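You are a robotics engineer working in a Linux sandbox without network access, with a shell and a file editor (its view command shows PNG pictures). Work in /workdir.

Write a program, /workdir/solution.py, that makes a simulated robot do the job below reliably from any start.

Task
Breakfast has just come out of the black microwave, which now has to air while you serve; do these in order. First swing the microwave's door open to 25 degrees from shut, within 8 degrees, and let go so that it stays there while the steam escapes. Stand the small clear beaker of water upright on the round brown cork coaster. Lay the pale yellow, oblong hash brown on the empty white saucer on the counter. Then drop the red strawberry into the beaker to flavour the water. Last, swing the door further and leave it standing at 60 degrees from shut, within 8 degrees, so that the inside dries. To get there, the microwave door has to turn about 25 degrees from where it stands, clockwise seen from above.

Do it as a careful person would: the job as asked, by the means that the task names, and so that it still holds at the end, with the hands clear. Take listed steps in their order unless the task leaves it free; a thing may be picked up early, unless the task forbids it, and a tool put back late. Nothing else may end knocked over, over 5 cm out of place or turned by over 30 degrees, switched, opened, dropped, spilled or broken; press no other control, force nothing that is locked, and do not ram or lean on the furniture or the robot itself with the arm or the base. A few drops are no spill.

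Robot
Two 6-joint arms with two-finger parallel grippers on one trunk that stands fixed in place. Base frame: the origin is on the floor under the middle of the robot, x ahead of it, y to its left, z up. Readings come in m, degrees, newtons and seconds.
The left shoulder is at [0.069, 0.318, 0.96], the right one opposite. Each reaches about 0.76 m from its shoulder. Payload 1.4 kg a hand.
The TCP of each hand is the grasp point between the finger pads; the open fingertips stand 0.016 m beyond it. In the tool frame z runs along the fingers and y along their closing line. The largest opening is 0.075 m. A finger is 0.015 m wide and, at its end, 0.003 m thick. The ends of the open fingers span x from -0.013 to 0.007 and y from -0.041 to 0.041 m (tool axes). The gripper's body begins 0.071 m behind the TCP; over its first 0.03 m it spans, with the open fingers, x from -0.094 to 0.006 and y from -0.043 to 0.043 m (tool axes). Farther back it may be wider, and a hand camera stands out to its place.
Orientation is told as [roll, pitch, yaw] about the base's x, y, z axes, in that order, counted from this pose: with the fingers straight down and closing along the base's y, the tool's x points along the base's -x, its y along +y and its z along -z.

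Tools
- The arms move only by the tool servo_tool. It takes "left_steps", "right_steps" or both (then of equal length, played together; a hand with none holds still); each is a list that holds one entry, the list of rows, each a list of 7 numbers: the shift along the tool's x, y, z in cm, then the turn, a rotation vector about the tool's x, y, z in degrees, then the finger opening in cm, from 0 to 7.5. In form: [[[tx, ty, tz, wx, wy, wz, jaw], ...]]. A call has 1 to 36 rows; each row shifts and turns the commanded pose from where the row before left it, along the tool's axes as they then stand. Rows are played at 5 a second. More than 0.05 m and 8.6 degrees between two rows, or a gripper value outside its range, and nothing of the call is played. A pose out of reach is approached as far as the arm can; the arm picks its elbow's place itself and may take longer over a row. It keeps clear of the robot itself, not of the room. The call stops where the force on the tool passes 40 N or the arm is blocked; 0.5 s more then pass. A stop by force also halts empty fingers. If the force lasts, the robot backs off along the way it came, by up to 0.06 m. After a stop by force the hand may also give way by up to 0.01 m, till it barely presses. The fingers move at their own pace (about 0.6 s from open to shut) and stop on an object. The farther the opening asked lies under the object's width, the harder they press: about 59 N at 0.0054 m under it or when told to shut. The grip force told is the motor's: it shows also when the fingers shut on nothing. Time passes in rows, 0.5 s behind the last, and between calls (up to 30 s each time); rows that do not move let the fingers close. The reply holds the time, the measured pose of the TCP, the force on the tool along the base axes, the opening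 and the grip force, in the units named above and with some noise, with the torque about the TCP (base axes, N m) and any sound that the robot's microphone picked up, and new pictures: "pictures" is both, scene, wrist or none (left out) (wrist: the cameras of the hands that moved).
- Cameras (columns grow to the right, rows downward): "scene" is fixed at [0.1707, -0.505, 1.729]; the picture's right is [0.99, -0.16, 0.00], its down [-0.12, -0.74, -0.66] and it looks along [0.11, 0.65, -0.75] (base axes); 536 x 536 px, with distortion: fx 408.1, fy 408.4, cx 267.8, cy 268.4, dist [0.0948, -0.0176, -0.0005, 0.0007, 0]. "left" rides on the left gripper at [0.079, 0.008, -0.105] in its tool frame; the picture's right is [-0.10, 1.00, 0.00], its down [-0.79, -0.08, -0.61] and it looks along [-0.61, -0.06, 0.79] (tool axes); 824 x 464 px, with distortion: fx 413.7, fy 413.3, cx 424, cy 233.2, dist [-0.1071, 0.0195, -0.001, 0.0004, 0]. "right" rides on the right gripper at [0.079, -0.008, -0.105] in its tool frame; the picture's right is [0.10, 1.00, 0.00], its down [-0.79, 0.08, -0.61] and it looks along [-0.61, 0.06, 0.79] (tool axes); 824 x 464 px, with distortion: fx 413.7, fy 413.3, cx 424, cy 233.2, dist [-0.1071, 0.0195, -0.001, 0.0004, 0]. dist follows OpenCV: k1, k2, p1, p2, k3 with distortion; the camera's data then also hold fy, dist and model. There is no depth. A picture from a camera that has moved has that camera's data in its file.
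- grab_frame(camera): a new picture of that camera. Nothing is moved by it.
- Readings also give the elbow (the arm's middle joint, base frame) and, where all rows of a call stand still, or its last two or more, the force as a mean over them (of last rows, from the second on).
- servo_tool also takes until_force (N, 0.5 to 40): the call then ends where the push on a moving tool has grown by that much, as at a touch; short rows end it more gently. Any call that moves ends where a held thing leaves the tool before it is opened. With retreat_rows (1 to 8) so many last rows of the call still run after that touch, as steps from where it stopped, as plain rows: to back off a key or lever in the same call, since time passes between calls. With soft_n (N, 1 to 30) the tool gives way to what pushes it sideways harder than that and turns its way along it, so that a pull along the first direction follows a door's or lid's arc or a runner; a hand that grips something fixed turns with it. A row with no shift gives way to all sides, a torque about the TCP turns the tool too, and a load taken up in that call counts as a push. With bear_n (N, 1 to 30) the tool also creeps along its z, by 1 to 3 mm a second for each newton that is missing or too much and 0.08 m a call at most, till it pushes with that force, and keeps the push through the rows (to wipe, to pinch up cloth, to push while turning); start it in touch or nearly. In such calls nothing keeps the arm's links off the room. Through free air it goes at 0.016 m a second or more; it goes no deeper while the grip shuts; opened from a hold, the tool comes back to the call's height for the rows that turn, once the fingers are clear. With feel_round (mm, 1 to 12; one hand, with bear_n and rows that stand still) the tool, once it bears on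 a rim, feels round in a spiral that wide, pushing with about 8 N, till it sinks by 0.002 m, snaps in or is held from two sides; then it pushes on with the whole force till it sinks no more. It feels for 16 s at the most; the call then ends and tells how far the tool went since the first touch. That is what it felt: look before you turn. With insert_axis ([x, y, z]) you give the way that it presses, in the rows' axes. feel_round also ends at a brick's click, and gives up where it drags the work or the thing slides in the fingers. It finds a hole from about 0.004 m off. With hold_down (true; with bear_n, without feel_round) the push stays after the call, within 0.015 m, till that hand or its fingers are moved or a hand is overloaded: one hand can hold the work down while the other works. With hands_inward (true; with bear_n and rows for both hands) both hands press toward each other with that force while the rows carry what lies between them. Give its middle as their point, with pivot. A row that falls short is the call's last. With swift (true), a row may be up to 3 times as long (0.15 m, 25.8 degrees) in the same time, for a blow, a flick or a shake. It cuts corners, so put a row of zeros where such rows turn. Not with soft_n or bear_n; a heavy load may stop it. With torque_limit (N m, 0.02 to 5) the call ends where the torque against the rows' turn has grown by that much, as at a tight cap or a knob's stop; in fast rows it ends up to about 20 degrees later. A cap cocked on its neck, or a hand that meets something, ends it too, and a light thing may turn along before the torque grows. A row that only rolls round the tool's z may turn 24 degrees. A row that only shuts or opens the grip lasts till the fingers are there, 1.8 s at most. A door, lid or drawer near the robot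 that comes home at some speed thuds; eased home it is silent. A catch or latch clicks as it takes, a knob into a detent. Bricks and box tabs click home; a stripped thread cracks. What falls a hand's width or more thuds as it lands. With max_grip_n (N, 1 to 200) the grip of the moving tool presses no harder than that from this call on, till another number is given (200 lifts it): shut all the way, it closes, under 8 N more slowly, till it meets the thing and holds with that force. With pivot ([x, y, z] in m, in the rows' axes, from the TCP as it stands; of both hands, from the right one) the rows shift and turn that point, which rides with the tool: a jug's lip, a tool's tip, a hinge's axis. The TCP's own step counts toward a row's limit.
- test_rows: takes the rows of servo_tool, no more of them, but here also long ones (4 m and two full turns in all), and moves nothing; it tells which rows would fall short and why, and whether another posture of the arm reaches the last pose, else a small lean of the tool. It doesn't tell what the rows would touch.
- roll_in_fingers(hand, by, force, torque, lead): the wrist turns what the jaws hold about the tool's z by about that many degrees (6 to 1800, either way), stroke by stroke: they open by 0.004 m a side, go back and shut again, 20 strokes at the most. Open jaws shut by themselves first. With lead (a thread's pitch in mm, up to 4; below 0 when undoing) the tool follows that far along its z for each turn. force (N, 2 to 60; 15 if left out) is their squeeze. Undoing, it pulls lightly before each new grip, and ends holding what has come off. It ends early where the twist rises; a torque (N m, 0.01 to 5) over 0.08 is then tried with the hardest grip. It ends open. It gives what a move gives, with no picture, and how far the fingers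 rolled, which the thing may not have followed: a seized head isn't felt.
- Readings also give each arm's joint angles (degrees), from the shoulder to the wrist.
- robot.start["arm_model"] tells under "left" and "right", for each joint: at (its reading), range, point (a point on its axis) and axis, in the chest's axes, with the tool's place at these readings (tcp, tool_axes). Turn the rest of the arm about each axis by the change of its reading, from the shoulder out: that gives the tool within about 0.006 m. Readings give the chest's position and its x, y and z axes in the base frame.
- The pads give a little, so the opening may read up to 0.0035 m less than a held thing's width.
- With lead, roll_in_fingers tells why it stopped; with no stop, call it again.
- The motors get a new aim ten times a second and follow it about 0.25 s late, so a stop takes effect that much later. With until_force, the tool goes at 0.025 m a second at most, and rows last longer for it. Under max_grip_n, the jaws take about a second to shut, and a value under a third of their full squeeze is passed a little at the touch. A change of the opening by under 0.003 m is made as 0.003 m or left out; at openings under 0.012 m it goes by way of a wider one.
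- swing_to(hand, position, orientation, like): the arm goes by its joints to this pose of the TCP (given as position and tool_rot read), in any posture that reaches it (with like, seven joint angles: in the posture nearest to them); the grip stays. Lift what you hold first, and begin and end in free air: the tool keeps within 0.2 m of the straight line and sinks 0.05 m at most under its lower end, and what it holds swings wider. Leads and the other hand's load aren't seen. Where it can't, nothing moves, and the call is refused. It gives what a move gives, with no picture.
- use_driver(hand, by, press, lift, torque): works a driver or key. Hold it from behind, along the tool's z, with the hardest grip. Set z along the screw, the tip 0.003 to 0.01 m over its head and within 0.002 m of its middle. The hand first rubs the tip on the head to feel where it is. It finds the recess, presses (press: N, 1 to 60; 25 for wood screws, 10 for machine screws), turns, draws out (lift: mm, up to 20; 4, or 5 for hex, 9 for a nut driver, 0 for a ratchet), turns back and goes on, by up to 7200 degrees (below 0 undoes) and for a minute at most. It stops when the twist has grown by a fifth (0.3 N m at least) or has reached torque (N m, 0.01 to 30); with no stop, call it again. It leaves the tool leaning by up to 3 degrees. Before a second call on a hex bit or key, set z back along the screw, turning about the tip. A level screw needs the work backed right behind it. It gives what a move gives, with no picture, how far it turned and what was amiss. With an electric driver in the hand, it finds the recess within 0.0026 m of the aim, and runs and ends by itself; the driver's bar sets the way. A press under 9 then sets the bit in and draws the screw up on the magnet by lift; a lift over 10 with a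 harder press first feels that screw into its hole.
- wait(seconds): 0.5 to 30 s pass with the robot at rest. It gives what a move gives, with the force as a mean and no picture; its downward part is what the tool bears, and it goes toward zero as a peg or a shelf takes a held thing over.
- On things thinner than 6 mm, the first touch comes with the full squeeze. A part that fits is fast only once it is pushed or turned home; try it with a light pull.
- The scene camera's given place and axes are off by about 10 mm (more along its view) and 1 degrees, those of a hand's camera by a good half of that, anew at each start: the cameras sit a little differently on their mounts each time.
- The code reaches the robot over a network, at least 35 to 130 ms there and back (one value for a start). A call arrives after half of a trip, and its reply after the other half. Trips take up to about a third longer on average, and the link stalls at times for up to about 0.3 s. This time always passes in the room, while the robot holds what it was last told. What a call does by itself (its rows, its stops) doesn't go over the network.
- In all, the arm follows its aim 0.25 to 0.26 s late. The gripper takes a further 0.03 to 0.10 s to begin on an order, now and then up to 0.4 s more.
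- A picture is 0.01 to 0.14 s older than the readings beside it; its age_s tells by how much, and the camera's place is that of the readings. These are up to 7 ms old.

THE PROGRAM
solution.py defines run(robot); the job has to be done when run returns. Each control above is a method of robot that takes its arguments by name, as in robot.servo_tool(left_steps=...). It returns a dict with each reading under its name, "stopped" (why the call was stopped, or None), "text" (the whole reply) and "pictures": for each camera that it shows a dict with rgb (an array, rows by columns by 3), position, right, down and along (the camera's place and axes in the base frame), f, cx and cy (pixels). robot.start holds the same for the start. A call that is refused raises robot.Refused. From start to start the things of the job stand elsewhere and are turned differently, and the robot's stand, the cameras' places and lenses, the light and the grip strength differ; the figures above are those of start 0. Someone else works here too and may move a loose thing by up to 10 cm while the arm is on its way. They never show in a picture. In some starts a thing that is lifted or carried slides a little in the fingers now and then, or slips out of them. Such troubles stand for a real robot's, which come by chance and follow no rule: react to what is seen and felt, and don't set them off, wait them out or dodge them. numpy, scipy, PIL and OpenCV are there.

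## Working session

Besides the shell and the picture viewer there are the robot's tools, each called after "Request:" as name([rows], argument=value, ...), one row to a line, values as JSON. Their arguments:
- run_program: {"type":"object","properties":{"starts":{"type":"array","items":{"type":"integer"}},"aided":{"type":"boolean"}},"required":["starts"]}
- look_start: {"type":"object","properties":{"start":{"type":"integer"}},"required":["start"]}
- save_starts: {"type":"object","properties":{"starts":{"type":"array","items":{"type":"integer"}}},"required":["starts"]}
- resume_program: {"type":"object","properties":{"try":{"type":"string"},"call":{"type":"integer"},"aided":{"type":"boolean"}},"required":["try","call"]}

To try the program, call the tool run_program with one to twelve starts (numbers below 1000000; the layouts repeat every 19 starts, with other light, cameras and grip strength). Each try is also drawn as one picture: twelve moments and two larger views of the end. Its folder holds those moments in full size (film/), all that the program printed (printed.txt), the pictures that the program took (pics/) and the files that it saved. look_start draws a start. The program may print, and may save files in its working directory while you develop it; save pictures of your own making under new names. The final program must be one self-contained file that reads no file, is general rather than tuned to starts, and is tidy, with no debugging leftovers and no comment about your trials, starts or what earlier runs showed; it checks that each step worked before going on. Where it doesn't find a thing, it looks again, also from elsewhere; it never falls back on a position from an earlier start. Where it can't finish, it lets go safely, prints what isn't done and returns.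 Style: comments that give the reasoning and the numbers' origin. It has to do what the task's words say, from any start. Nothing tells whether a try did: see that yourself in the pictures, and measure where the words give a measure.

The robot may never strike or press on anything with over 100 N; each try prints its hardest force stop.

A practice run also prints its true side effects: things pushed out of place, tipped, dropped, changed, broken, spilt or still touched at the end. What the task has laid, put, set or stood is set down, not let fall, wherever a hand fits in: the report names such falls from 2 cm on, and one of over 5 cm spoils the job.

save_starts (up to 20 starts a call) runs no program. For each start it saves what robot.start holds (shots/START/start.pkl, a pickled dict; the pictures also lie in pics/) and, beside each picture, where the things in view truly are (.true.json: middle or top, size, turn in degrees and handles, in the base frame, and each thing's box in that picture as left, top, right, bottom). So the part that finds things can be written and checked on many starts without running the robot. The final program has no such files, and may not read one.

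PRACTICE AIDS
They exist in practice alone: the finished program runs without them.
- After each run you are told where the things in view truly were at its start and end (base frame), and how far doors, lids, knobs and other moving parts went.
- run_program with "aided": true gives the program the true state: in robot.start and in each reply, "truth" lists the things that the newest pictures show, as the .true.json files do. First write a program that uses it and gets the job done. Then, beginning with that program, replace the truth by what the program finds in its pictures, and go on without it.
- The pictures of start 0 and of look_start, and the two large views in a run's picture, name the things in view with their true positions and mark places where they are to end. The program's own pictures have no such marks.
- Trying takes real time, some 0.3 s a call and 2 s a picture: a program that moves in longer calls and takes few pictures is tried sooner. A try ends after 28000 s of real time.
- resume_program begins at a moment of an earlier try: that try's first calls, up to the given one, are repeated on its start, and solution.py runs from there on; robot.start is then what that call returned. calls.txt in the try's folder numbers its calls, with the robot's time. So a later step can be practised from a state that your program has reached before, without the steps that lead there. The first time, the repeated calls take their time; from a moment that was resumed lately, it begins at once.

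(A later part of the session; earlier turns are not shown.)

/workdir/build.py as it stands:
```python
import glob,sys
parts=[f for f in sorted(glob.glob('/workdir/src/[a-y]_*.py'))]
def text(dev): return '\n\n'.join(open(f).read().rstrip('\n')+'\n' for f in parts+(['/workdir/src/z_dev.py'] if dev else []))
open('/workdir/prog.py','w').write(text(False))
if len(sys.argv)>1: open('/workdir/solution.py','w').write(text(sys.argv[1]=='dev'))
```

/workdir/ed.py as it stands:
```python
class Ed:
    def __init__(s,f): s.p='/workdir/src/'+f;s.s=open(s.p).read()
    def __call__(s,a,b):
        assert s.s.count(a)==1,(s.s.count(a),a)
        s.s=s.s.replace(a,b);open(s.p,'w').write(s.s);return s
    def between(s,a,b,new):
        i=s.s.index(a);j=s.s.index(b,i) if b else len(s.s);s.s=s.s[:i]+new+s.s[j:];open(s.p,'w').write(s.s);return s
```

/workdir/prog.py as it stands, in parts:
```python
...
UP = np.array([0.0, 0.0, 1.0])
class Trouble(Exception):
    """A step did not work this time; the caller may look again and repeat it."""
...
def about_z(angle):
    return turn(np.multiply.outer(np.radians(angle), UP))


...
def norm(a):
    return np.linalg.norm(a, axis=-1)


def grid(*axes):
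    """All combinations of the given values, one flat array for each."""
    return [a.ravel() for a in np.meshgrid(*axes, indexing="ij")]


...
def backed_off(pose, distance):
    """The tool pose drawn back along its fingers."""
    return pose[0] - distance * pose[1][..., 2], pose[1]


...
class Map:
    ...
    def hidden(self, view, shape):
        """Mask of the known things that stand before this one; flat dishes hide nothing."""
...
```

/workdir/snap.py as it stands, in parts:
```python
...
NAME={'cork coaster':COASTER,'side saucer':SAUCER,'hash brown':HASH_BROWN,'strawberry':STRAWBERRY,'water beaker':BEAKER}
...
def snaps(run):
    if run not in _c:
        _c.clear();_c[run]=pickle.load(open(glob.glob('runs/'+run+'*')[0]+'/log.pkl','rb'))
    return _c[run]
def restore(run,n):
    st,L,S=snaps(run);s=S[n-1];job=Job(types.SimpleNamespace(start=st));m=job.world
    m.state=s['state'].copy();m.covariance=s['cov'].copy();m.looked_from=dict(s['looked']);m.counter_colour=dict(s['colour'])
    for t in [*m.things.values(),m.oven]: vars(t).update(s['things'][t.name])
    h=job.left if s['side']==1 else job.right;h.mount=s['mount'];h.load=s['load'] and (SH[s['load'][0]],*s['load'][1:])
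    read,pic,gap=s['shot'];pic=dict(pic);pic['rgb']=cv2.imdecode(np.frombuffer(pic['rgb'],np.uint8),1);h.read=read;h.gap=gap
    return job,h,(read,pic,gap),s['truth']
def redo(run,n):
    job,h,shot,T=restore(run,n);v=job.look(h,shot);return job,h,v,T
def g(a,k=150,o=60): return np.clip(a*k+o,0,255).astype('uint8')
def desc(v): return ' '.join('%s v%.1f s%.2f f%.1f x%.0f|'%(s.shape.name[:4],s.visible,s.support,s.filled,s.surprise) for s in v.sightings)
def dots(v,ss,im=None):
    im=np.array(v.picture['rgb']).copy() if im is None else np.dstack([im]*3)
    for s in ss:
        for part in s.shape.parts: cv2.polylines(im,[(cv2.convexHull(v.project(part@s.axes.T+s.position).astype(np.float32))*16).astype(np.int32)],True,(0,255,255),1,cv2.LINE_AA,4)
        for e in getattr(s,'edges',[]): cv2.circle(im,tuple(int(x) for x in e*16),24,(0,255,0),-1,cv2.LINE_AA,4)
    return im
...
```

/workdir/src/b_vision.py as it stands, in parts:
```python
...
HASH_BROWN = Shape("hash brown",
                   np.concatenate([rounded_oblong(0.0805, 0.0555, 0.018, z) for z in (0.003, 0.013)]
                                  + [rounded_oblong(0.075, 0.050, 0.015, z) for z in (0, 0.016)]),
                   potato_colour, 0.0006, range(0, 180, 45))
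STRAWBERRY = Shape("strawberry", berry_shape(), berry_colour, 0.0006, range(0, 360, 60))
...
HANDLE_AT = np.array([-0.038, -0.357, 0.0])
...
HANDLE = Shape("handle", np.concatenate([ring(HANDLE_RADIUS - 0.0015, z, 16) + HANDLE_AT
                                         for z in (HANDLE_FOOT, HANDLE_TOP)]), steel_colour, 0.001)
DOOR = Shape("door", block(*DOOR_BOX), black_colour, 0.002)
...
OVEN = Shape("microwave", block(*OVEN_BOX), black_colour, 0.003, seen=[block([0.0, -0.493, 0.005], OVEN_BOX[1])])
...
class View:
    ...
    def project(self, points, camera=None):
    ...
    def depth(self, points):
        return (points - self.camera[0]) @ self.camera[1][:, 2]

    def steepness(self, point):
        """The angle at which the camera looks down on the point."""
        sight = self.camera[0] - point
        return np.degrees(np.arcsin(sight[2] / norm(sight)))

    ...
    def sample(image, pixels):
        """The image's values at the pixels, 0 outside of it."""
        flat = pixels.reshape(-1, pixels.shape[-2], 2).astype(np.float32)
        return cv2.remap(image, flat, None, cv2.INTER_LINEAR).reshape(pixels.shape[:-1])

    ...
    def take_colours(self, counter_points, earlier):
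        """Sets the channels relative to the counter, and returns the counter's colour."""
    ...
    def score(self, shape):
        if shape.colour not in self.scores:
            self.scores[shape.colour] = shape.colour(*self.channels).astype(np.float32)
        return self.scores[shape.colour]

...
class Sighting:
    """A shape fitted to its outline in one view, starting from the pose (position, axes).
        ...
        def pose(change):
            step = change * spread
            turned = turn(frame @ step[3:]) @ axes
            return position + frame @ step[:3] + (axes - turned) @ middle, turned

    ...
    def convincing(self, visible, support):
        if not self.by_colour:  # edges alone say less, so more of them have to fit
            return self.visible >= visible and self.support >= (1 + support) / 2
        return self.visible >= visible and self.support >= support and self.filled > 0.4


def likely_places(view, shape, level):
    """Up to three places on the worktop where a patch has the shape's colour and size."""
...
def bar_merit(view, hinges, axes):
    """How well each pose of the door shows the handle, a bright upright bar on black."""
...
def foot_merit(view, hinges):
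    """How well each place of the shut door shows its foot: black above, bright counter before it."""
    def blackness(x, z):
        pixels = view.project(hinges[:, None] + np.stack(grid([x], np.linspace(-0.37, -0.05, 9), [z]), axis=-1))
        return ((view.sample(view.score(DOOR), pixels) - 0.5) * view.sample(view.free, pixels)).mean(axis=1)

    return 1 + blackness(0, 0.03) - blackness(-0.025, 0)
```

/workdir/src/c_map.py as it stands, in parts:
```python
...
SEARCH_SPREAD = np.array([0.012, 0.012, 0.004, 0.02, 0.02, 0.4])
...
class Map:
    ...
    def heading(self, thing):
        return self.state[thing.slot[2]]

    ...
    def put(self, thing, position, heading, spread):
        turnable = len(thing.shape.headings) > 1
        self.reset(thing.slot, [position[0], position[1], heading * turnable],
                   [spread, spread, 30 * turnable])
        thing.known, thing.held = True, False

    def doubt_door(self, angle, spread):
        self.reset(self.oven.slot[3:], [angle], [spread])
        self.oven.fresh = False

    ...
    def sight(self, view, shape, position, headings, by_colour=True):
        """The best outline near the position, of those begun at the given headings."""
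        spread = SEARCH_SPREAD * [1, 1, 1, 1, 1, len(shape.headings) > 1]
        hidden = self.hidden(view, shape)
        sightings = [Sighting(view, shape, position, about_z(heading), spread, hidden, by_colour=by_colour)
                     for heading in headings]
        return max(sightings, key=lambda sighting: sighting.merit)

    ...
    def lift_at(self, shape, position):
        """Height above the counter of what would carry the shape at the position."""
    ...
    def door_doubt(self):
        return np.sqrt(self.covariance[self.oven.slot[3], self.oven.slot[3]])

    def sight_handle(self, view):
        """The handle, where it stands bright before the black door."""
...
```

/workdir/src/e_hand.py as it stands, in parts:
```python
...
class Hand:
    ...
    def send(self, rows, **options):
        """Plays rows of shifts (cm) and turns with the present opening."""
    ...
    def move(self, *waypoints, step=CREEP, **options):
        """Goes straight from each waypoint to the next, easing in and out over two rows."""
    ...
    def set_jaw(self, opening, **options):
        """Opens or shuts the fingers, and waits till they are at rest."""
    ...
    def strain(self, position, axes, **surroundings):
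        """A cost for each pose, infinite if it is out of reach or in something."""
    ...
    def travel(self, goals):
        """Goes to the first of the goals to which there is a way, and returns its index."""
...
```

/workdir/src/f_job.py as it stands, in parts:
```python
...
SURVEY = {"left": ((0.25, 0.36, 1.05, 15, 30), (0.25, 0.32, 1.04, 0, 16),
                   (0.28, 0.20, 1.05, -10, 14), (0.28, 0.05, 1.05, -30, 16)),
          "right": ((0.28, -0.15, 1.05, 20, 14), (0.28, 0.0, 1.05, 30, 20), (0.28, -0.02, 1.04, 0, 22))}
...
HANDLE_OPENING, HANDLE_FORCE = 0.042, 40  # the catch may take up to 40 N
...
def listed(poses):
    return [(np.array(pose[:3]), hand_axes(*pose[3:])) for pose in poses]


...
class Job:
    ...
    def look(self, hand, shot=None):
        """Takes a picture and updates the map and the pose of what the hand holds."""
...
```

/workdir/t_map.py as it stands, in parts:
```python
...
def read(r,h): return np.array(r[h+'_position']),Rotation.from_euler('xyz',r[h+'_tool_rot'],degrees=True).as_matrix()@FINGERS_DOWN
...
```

```bash
cd /workdir; python - <<'E'
from ed import Ed
e=Ed('b_vision.py')
e('''    return plane[peaks][np.argsort(-contrast[peaks])[:3]] * [1, 1, 0] + level * UP
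''','''    places = plane[peaks][np.argsort(-contrast[peaks])[:3]]
    # An oblong thing gives a flat peak, so each place is drawn to the middle of its patch.
    for place in places if shape is HASH_BROWN else ():
        for _ in range(4):
            place[:] = plane[(norm(plane - place) < shape.radius) & (score > 0.25)].mean(axis=0)
    return places * [1, 1, 0] + level * UP
''')
e.between('def foot_merit(','','''def front_merit(view, hinges):
    """How well each place of the shut door shows the oven's front around the handle."""
    def blackness(x, y, z):  # from -0.5 to 0.5, and 0 where nothing is seen
        pixels = view.project(hinges[:, None] + np.stack(grid(x, y, z), axis=-1))
        return ((view.sample(view.score(DOOR), pixels) - 0.5) * view.sample(view.free, pixels)).mean(axis=1)

    # The distance shows at the foot: black above, the bright counter before it.
    along = np.linspace(-0.47, -0.05, 11)
    foot = 1 + blackness([0], along, [0.03]) - blackness([-0.025], along, [0])
    # The black control panel to its right tells the handle from a strip of wall beside the oven.
    return foot * (blackness([0], np.linspace(-0.48, -0.38, 6), [0.03, 0.07, 0.11]) > 0.15)
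''')
e=Ed('c_map.py')
e('''            weights = foot_merit(view, hinges)
        best = (weights * bar_merit(view, hinges, axes)).argmax()
        return Sighting(view, HANDLE, hinges[best], axes[best], SEARCH_SPREAD * [1, 1, 1, 1, 1, 0], reach=9)
''','''            weights = front_merit(view, hinges)
        merit = weights * bar_merit(view, hinges, axes)
        best = merit.argmax()
        if merit[best] > 0.1:  # a plain bar gives 0.5
            return Sighting(view, HANDLE, hinges[best], axes[best], SEARCH_SPREAD * [1, 1, 1, 1, 1, 0], reach=9)
        return None
''')
e('''        """The handle, where it stands bright before the black door."""
''','''        """The handle, where it stands bright before the black door, or None."""
''')
e('''        handle = self.sight_handle(view)
        if handle.convincing(0.3 if oven.known else 0.6, 0.7):
''','''        if not oven.known and view.camera[0][1] < 0.2:  # from far aside, its distance can't be told
            return
        handle = self.sight_handle(view)
        if handle and handle.convincing(0.3 if oven.known else 0.6, 0.7):
''')
e('''    def sight(self, view, shape, position, headings, by_colour=True):''','''    def sight(self, view, shape, position, headings, **options):''')
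e('''spread, hidden, by_colour=by_colour)''','''spread, hidden, **options)''')
e('''        sightings = [self.sight(view, shape, place + self.lift_at(shape, place) * UP, shape.headings)
                     for place in likely_places(view, shape, self.level) if view.steepness(place) > 24]
''','''        places = [place + self.lift_at(shape, place) * UP for place in likely_places(view, shape, self.level)
                  if view.steepness(place) > 24]
        # These places are good to about 0.01 m, which is many pixels from nearby.
        sightings = [self.sight(view, shape, place, shape.headings,
                                reach=int(np.clip(0.01 * view.picture["f"] / view.depth(place), 12, 30)))
                     for place in places]
''')
e('''            # Seen end on, the berry is round, and its heading may have been mistaken.
''','''            # Seen end on, the berry is round: such a view may have got its heading wrong,
            # and may itself only overrule a heading that fits much worse.
''')
e('''            if turned and other.merit > sighting.merit + 0.06:
''','''            sight = other.position - view.camera[0]
            end_on = abs(sight @ other.axes[:, 0]) > 0.6 * norm(sight)
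            if turned and other.merit > sighting.merit + (0.2 if end_on else 0.06):
''')
e=Ed('e_hand.py')
e('''            self.send(np.zeros((2, 6)), **options)
''','''            self.send(np.zeros((rows, 6)), **options)
''')
e("def set_jaw(self, opening, **options):","def set_jaw(self, opening, rows=2, **options):")
e('''    def photograph(self):''','''    def grasp(self, width, force):
        """Shuts the fingers on a thing of about this width, no harder than with this force.

        Under a few newtons they close at only 0.014 m a second, and a touch that comes after the
        call's last row is much too hard. So they start from nearby, with two seconds to spare.
        """
        if self.gap > width + 0.018:
            self.set_jaw(width + 0.012)
        self.set_jaw(0, rows=10, max_grip_n=force)

    def photograph(self):''')
e=Ed('f_job.py')
e("hand.set_jaw(0, max_grip_n=grip.force)","hand.grasp(grip.width, grip.force)")
e('''            hand.set_jaw(HANDLE_OPENING)
            hand.move(backed_off(hand.pose, 0.05))''','''            hand.set_jaw(HANDLE_RELEASE if hand.jaw == 0 else hand.jaw)
            hand.move(backed_off(hand.pose, 0.05))''')
e('''HANDLE_OPENING, HANDLE_FORCE = 0.042, 40  # the catch may take up to 40 N
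''','''HANDLE_OPENING, HANDLE_FORCE = 0.042, 40  # the catch may take up to 40 N
HANDLE_RELEASE = 0.027  # a finger that opened farther might nudge the door behind the bar
''')
e('''        if not world.oven.fresh:
            raise Trouble("the door's handle is not in front''','''        if not world.oven.fresh:
            # While it is shut, the oven can be searched for afresh.
            world.oven.known = world.door_doubt() > 0
            hand.move(backed_off(hand.pose, 0.05))
            raise Trouble("the door's handle is not in front''')
e('''SURVEY = {"left": ((0.25, 0.36, 1.05, 15, 30), ''','''SURVEY = {"left": ((0.24, 0.42, 1.05, 25, 33), (0.25, 0.36, 1.05, 12, 28), ''')
e('''            for shift in (0, 0.05):
                for position, axes in listed(SURVEY[hand.name]):
                    try:
                        hand.travel([(position + [shift, 0, 0], axes)])''','''            for shift, swing in ((0, 0), (0.04, 12)):  # the fingers hide other parts the second time
                for position, axes in listed(SURVEY[hand.name]):
                    try:
                        hand.travel([(position + [shift, 0, 0], about_z(swing) @ axes)])''')
E
sed -i 's/^SURVEY = {"left": ((0.24, 0.42, 1.05, 25, 33), (0.25, 0.36, 1.05, 12, 28), (0.25, 0.32, 1.04, 0, 16),/SURVEY = {"left": ((0.24, 0.42, 1.05, 25, 33), (0.25, 0.36, 1.05, 12, 28), (0.25, 0.32, 1.04, 0, 16),/' src/f_job.py
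python build.py; sed -i "s/glob.glob('runs\/'+run+'\*')\[0\]/sorted(glob.glob('runs\/'+run+'*'))[0]/" snap.py; cat > tmp_a.py <<'E'
from snap import *
job,h,v,T=redo('009_start13',16);print(desc(v),job.world.place(HASH_BROWN),job.world.heading(job.world.things[HASH_BROWN]))
for n in (22,23):
    job,h,v,T=redo('009_start6',n);print(job.world.heading(job.world.things[STRAWBERRY]))
for run in sorted(glob.glob('runs/00[89]_*')):
  run=run[5:];o=[]
  for n in (1,2,3):
    job,h,shot,T=restore(run,n)
    w=job.world;w.oven.known=False;v=job.look(h,shot)
    if w.oven.known:
        hp=w.pose(HANDLE);hp=hp[0]+hp[1]@HANDLE_AT;tr=[x['truth']['microwave door'] for x in snaps(run)[2] if 'microwave door' in x['truth']][0]['handles'][0]
        o.append('%d: %s %s'%(n,''.join(' %s%.2f'%(x.shape.name[0],x.support) for x in v.sightings if x.shape in(HANDLE,DOOR,OVEN)),((hp[:2]-tr[:2])*1000).round().astype(int)))
  print(run,' | '.join(o))
job,h,shot,T=restore('009_start11',1);job.world.oven.known=False
for hand in job.hands:
  for p in listed(SURVEY[hand.name]): print(hand.strain(p[0][None],p[1][None]).round(2),end=' ')
E
python tmp_a.py
```

```text
sauc v0.5 s0.64 f1.8 x0| [0.5405 0.1809 0.8476] 90.00918057551367
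129.4229281111359
123.28951336276616
008_start13 1:  h1.00 m0.94 [ 2 -7]
008_start3 1:  h1.00 m0.88 [2 2]
008_start6 1:  h1.00 m0.97 [ 3 -1]
008_start9 1:  h1.00 m0.82 [ 2 -1]
009_start1 1:  h1.00 m0.89 [-1  5]
009_start11 2:  h0.98 m0.67 [-4  1]
009_start12 
009_start13 1:  h1.00 m0.97 [ 2 -7]
009_start4 2:  h0.98 m0.73 [0 0]
009_start5 
009_start6 1:  h1.00 m0.97 [ 3 -1]
009_start8 1:  h1.00 m0.97 [ 4 -3]
[0.] [0.] [0.3] [0.47] [0.32] [0.4] [0.13] [0.35] 
```

```bash
cd /workdir; cat > tmp_a.py <<'E'
from snap import *
job,h,v,T=redo('009_start13',16);w=job.world
P=likely_places(v,HASH_BROWN,w.level);print(P,T['hash brown']['centre'],T['hash brown']['yaw'])
for p in P:
  for hd in HASH_BROWN.headings:
      s=Sighting(v,HASH_BROWN,p,about_z(hd),SEARCH_SPREAD,w.hidden(v,HASH_BROWN),reach=24);print(hd,'%.2f %.2f %.2f'%(s.visible,s.support,s.filled),round(v.steepness(p)),end=' | ')
s=Sighting(v,HASH_BROWN,np.array([.473,.188,w.level]),about_z(-99),SEARCH_SPREAD,w.hidden(v,HASH_BROWN),reach=24);print(s.visible,s.support,s.filled)
a=dots(v,[s]);b=np.dstack([g(v.score(HASH_BROWN))]*3);c=np.dstack([g(v.channels[1],300,100)]*3);d=np.dstack([g(v.channels[2],300,150)]*3)
top=np.hstack([x[:260,440:760] for x in (a,b,c,d)]);print(v.channels[0][140,600],v.channels[1][140,600],v.channels[2][140,600],w.counter_colour)
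bot=np.hstack([cv2.resize(cv2.imread('runs/009_start%d/ov_01.jpg'%n)[...,::-1],(640,360)) for n in (5,12)])
cv2.imwrite('v/a.png',np.vstack([top,bot])[...,::-1])
E
python tmp_a.py
```

```text
[[0.4747 0.1778 0.8476]] [0.473, 0.188, 0.858] -99.0
0 0.94 0.20 0.25 50 | 45 0.88 0.27 0.35 50 | 90 0.81 0.62 0.34 50 | 135 0.94 0.12 0.25 50 | 0.828125 0.6037735849056604 0.33672926
-0.012744904 0.009887695 -0.08225775 {1: array([5.125 , 4.9243, 4.4833], dtype=float32), -1: array([5.1264, 4.9291, 4.6855], dtype=float32)}
```

View /workdir/v/a.png

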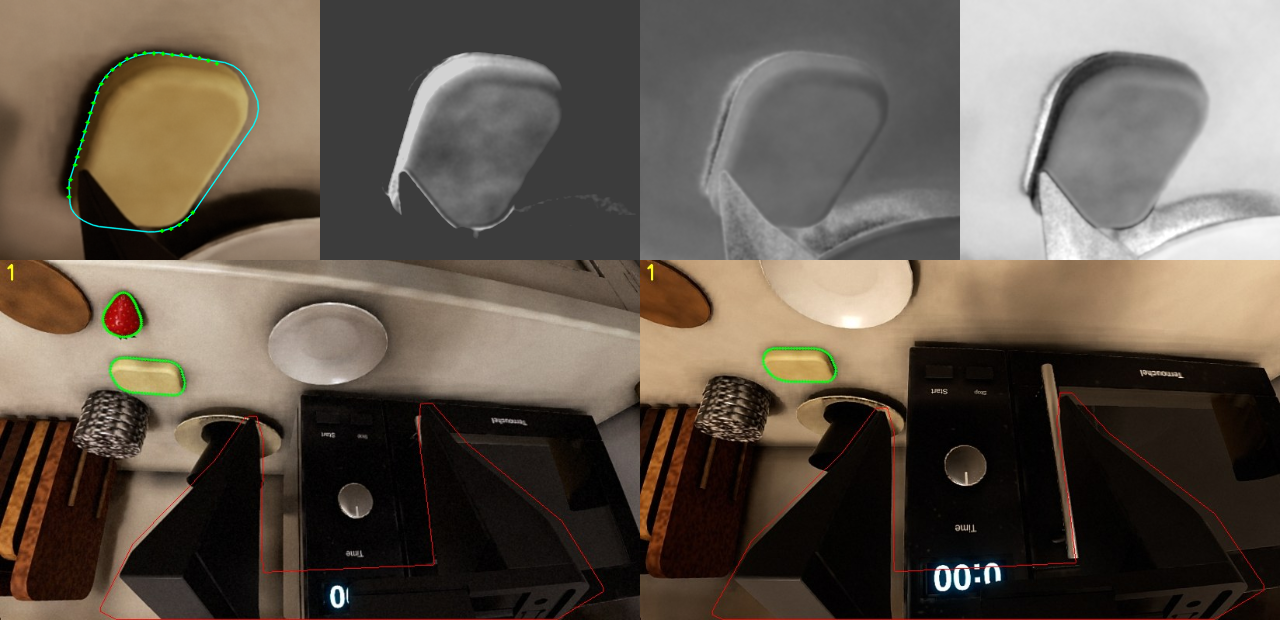

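```bash
cd /workdir; python - <<'E'
from ed import Ed
e=Ed('b_vision.py')
e.between('''    def take_colours(''','''        red, green, blue = np.moveaxis''','''    def take_colours(self, counter_points, earlier):
        """Sets the channels relative to the counter, and returns the counter's colour.

        earlier is the colour that this camera saw last, or None.
        """
        logs = np.log(cv2.GaussianBlur(self.rgb, (0, 0), 1.1) + 8)  # 8: keeps dark grain quiet
        pixels = self.project(counter_points)
        inside = (self.sample(self.free, pixels) > 0.99) & (self.depth(counter_points) > 0.03)
        columns, rows = pixels[inside].astype(int).T
        seen = logs[rows, columns]
        seen = seen[seen[:, 1] > np.log(70)]  # leave out the black things
        if earlier is None:
            earlier = np.median(logs, axis=(0, 1))
        else:  # and a thing that has been moved there: shade changes the hue by less than this
            seen = seen[np.ptp(seen - earlier, axis=1) < 0.17]
        reference = np.median(seen, axis=0) if len(seen) > 60 else earlier
''')
e=Ed('c_map.py')
e("{side: np.log([170.0, 150.0, 125.0]) for side in (1, -1)}","{1: None, -1: None}")
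E
python build.py; cat > tmp_a.py <<'E'
from snap import *
job,h,v,T=redo('009_start13',16);print(desc(v),job.world.place(HASH_BROWN),job.world.heading(job.world.things[HASH_BROWN]))
# hue of the counter reference through whole runs, as logged
for run in ('009_start13','009_start5','009_start12','009_start1','009_start8'):
    S=snaps(run)[2]
    for side in (1,-1):
        C=np.array([s['colour'][side] for s in S[8:]]);C=C[:,[0,2]]-C[:,1:2];print(run,side,np.median(C,0).round(2),C.min(0).round(2),C.max(0).round(2))
E
python tmp_a.py
```

```text
sauc v0.5 s0.88 f0.8 x0| hash v0.8 s0.84 f0.9 x0| [0.4736 0.1887 0.8476] 82.56614960781711
009_start13 1 [ 0.15 -0.2 ] [ 0.11 -0.44] [ 0.21 -0.16]
009_start13 -1 [ 0.2  -0.24] [ 0.18 -0.26] [ 0.2  -0.23]
009_start5 1 [ 0.11 -0.11] [ 0.1  -0.22] [ 0.19 -0.1 ]
009_start5 -1 [ 0.14 -0.13] [ 0.12 -0.17] [ 0.14 -0.12]
009_start12 1 [ 0.19 -0.25] [ 0.17 -0.31] [ 0.22 -0.23]
009_start12 -1 [ 0.2  -0.35] [ 0.15 -0.35] [ 0.2  -0.26]
009_start1 1 [ 0.12 -0.2 ] [ 0.1  -0.32] [ 0.23 -0.18]
009_start1 -1 [ 0.2  -0.25] [ 0.14 -0.25] [ 0.2  -0.21]
009_start8 1 [ 0.13 -0.18] [ 0.11 -0.26] [ 0.2  -0.16]
009_start8 -1 [ 0.12 -0.2 ] [ 0.09 -0.2 ] [ 0.14 -0.15]
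```

```bash
cd /workdir; python - <<'E'
from ed import Ed
e=Ed('b_vision.py')
e.between('''    def take_colours(''','''        logs = np.log''','''    def take_colours(self, counter_points, usual):
        """Sets the channels relative to the counter, and returns the counter's colour.

        usual is that colour in this camera's first, wide view, or None for that view itself.
        """
''')
e('''        if earlier is None:
            earlier = np.median(logs, axis=(0, 1))''','''        if usual is None:
            usual = np.median(logs, axis=(0, 1))''')
e("seen - earlier","seen - usual")
e("else earlier","else usual")
e=Ed('c_map.py')
e("{1: None, -1: None}","{}  # of each side's camera")
e("        self.counter_colour[side] = view.take_colours(counter, self.counter_colour[side])\n","        self.counter_colour.setdefault(side, view.take_colours(counter, self.counter_colour.get(side)))\n")
E
python build.py; cat > t_seq.py <<'E'
"""sequential replay of a run's looks with the present code; prints differences to the log"""
from snap import *
import re
for run in sys.argv[1:]:
    S=snaps(run)[2];job,h,shot,T=restore(run,1);w=job.world;w.counter_colour={};out=[];worst={}
    logged={int(l.split()[1]):set(re.findall(r'(\w{4}) v[\d.]+ s[\d.]+ f',l)) for l in open(sorted(glob.glob('runs/'+run+'*'))[0]+'/log.txt') if l.startswith('LOOK')}
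    for n in range(1,len(S)+1):
        s=S[n-1];j2,h2,shot,T=restore(run,n)
        h=job.left if s['side']==1 else job.right;h.mount=h2.mount;h.read=h2.read;h.gap=h2.gap;h.load=h2.load
        for sh,t in w.things.items():
            t2=j2.world.things[sh]
            if t.held and not t2.held: w.put(t,j2.world.place(sh),j2.world.heading(t2),.008);t.lift=t2.lift;t.known=t2.known
            t.held=t2.held
        if j2.world.oven.known and abs(j2.world.door_doubt()-2)<1e-6: w.doubt_door(j2.world.door_angle,2)
        v=job.look(h,shot);now={x.shape.name[:4] for x in v.sightings}
        d=''.join('-'+x for x in logged[n]-now)+''.join('+'+x for x in now-logged[n])
        lost=[t.name[:4] for t in w.things.values() if not t.known and not t.held and n>7]
        if d or lost: out.append('%d:%s%s'%(n,d,' LOST%s'%lost if lost else ''))
        if n>7:
            for k,sh in NAME.items():
                if w.things[sh].fresh and k in T: worst[k[:4]]=max(worst.get(k[:4],0),round(1000*norm(w.place(sh)[:2]-T[k]['centre'][:2]-(about_z(T[k]['yaw'])[:2,0]*.0046 if sh is STRAWBERRY else 0))))
    print(run,' '.join(out),worst,flush=True)
E
python t_seq.py 009_start13 009_start5 009_start12 008_start9 > o1.txt & python t_seq.py 009_start1 009_start8 009_start6 009_start4 | cut -c1-600; wait; cut -c1-600 o1.txt
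```

```text
009_start1 27: LOST['stra'] {'side': 2, 'cork': 4, 'hash': 6, 'wate': 4, 'stra': 2}
009_start8 27: LOST['stra'] {'side': 3, 'hash': 3, 'wate': 5, 'cork': 2, 'stra': 2}
009_start6 25:+hand 30:+hash 31:+sauc LOST['stra'] {'side': 4, 'cork': 3, 'hash': 3, 'stra': 3, 'wate': 5}
009_start4 9:-hand 11:-stra 13:+stra 26:-sauc 27: LOST['stra'] 29:-door+hand {'side': 3, 'cork': 7, 'hash': 7, 'wate': 8, 'stra': 3}
009_start13 16:+hash 17:+sauc+hash 18:+hash 19:+hash 32: LOST['stra'] {'side': 3, 'hash': 3, 'stra': 2, 'wate': 5, 'cork': 2}
009_start5 5:-hand 6:-micr 7:+sauc 8:-hand 16:+sauc 27: LOST['stra'] 28:-door-hand 29:-hand {'side': 4, 'stra': 2, 'cork': 1, 'hash': 3, 'wate': 5}
009_start12 6:-hand-micr 8:-hand 9:-hand 10:-door 11:-hash-door 12:-door 13:-door 15:-door 27: LOST['stra'] 28:-door-hand 30:-door {'hash': 2, 'side': 1, 'cork': 3, 'stra': 4, 'wate': 4}
008_start9 2:+hash+micr 3:+hand 4:+sauc 8:+hand 9:+hand 10:+hand 12:+hand 13:+sauc 14:+hash 26:+sauc 27:+sauc 29:+stra 35:+coas 36:+sauc+hash+coas LOST['stra'] 38:-hand {'hash': 6, 'side': 6, 'cork': 2, 'stra': 3, 'wate': 3}
```

```bash
cd /workdir; python build.py dev; python -c "import solution"; cat > summ.py <<'E'
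"""short digest of dev logs"""
import sys,glob,re
for d in sorted(glob.glob('runs/'+sys.argv[1]+'*')):
    L=open(d+'/log.txt').read().split('\n');F=[];G=[]
    for l in L:
        m=re.match(r' #(\d+) .*F \[(.*?)\] gap ([\d.]+) ([\d.-]+)',l)
        if m:
            F.append((sum(float(x)**2 for x in m[2].split(','))**.5,int(m[1])))
            if 'jaw0.0' in l and .02<float(m[3])<.0555 : G.append(float(m[4]))
    print(d[5:],'looks',sum(l.startswith('LOOK') for l in L),'maxF %.0f@%d'%max(F),'foodgrip',max(G,default=0),[l[3:] for l in L if l.startswith('>> ') and l.split()[1] in('inspect','look_around','recover')].__len__(),'extra;',*[l for l in L if l.startswith('RED')],*{l[3:90] for l in L if l.startswith('!!')},sep=' ')
    print('    ',' | '.join(' '.join(l.split()[2:3]+l.split()[-5:-2]) for l in L if l.startswith('JAW 0 ')))
E
```

```text
(no output)
```

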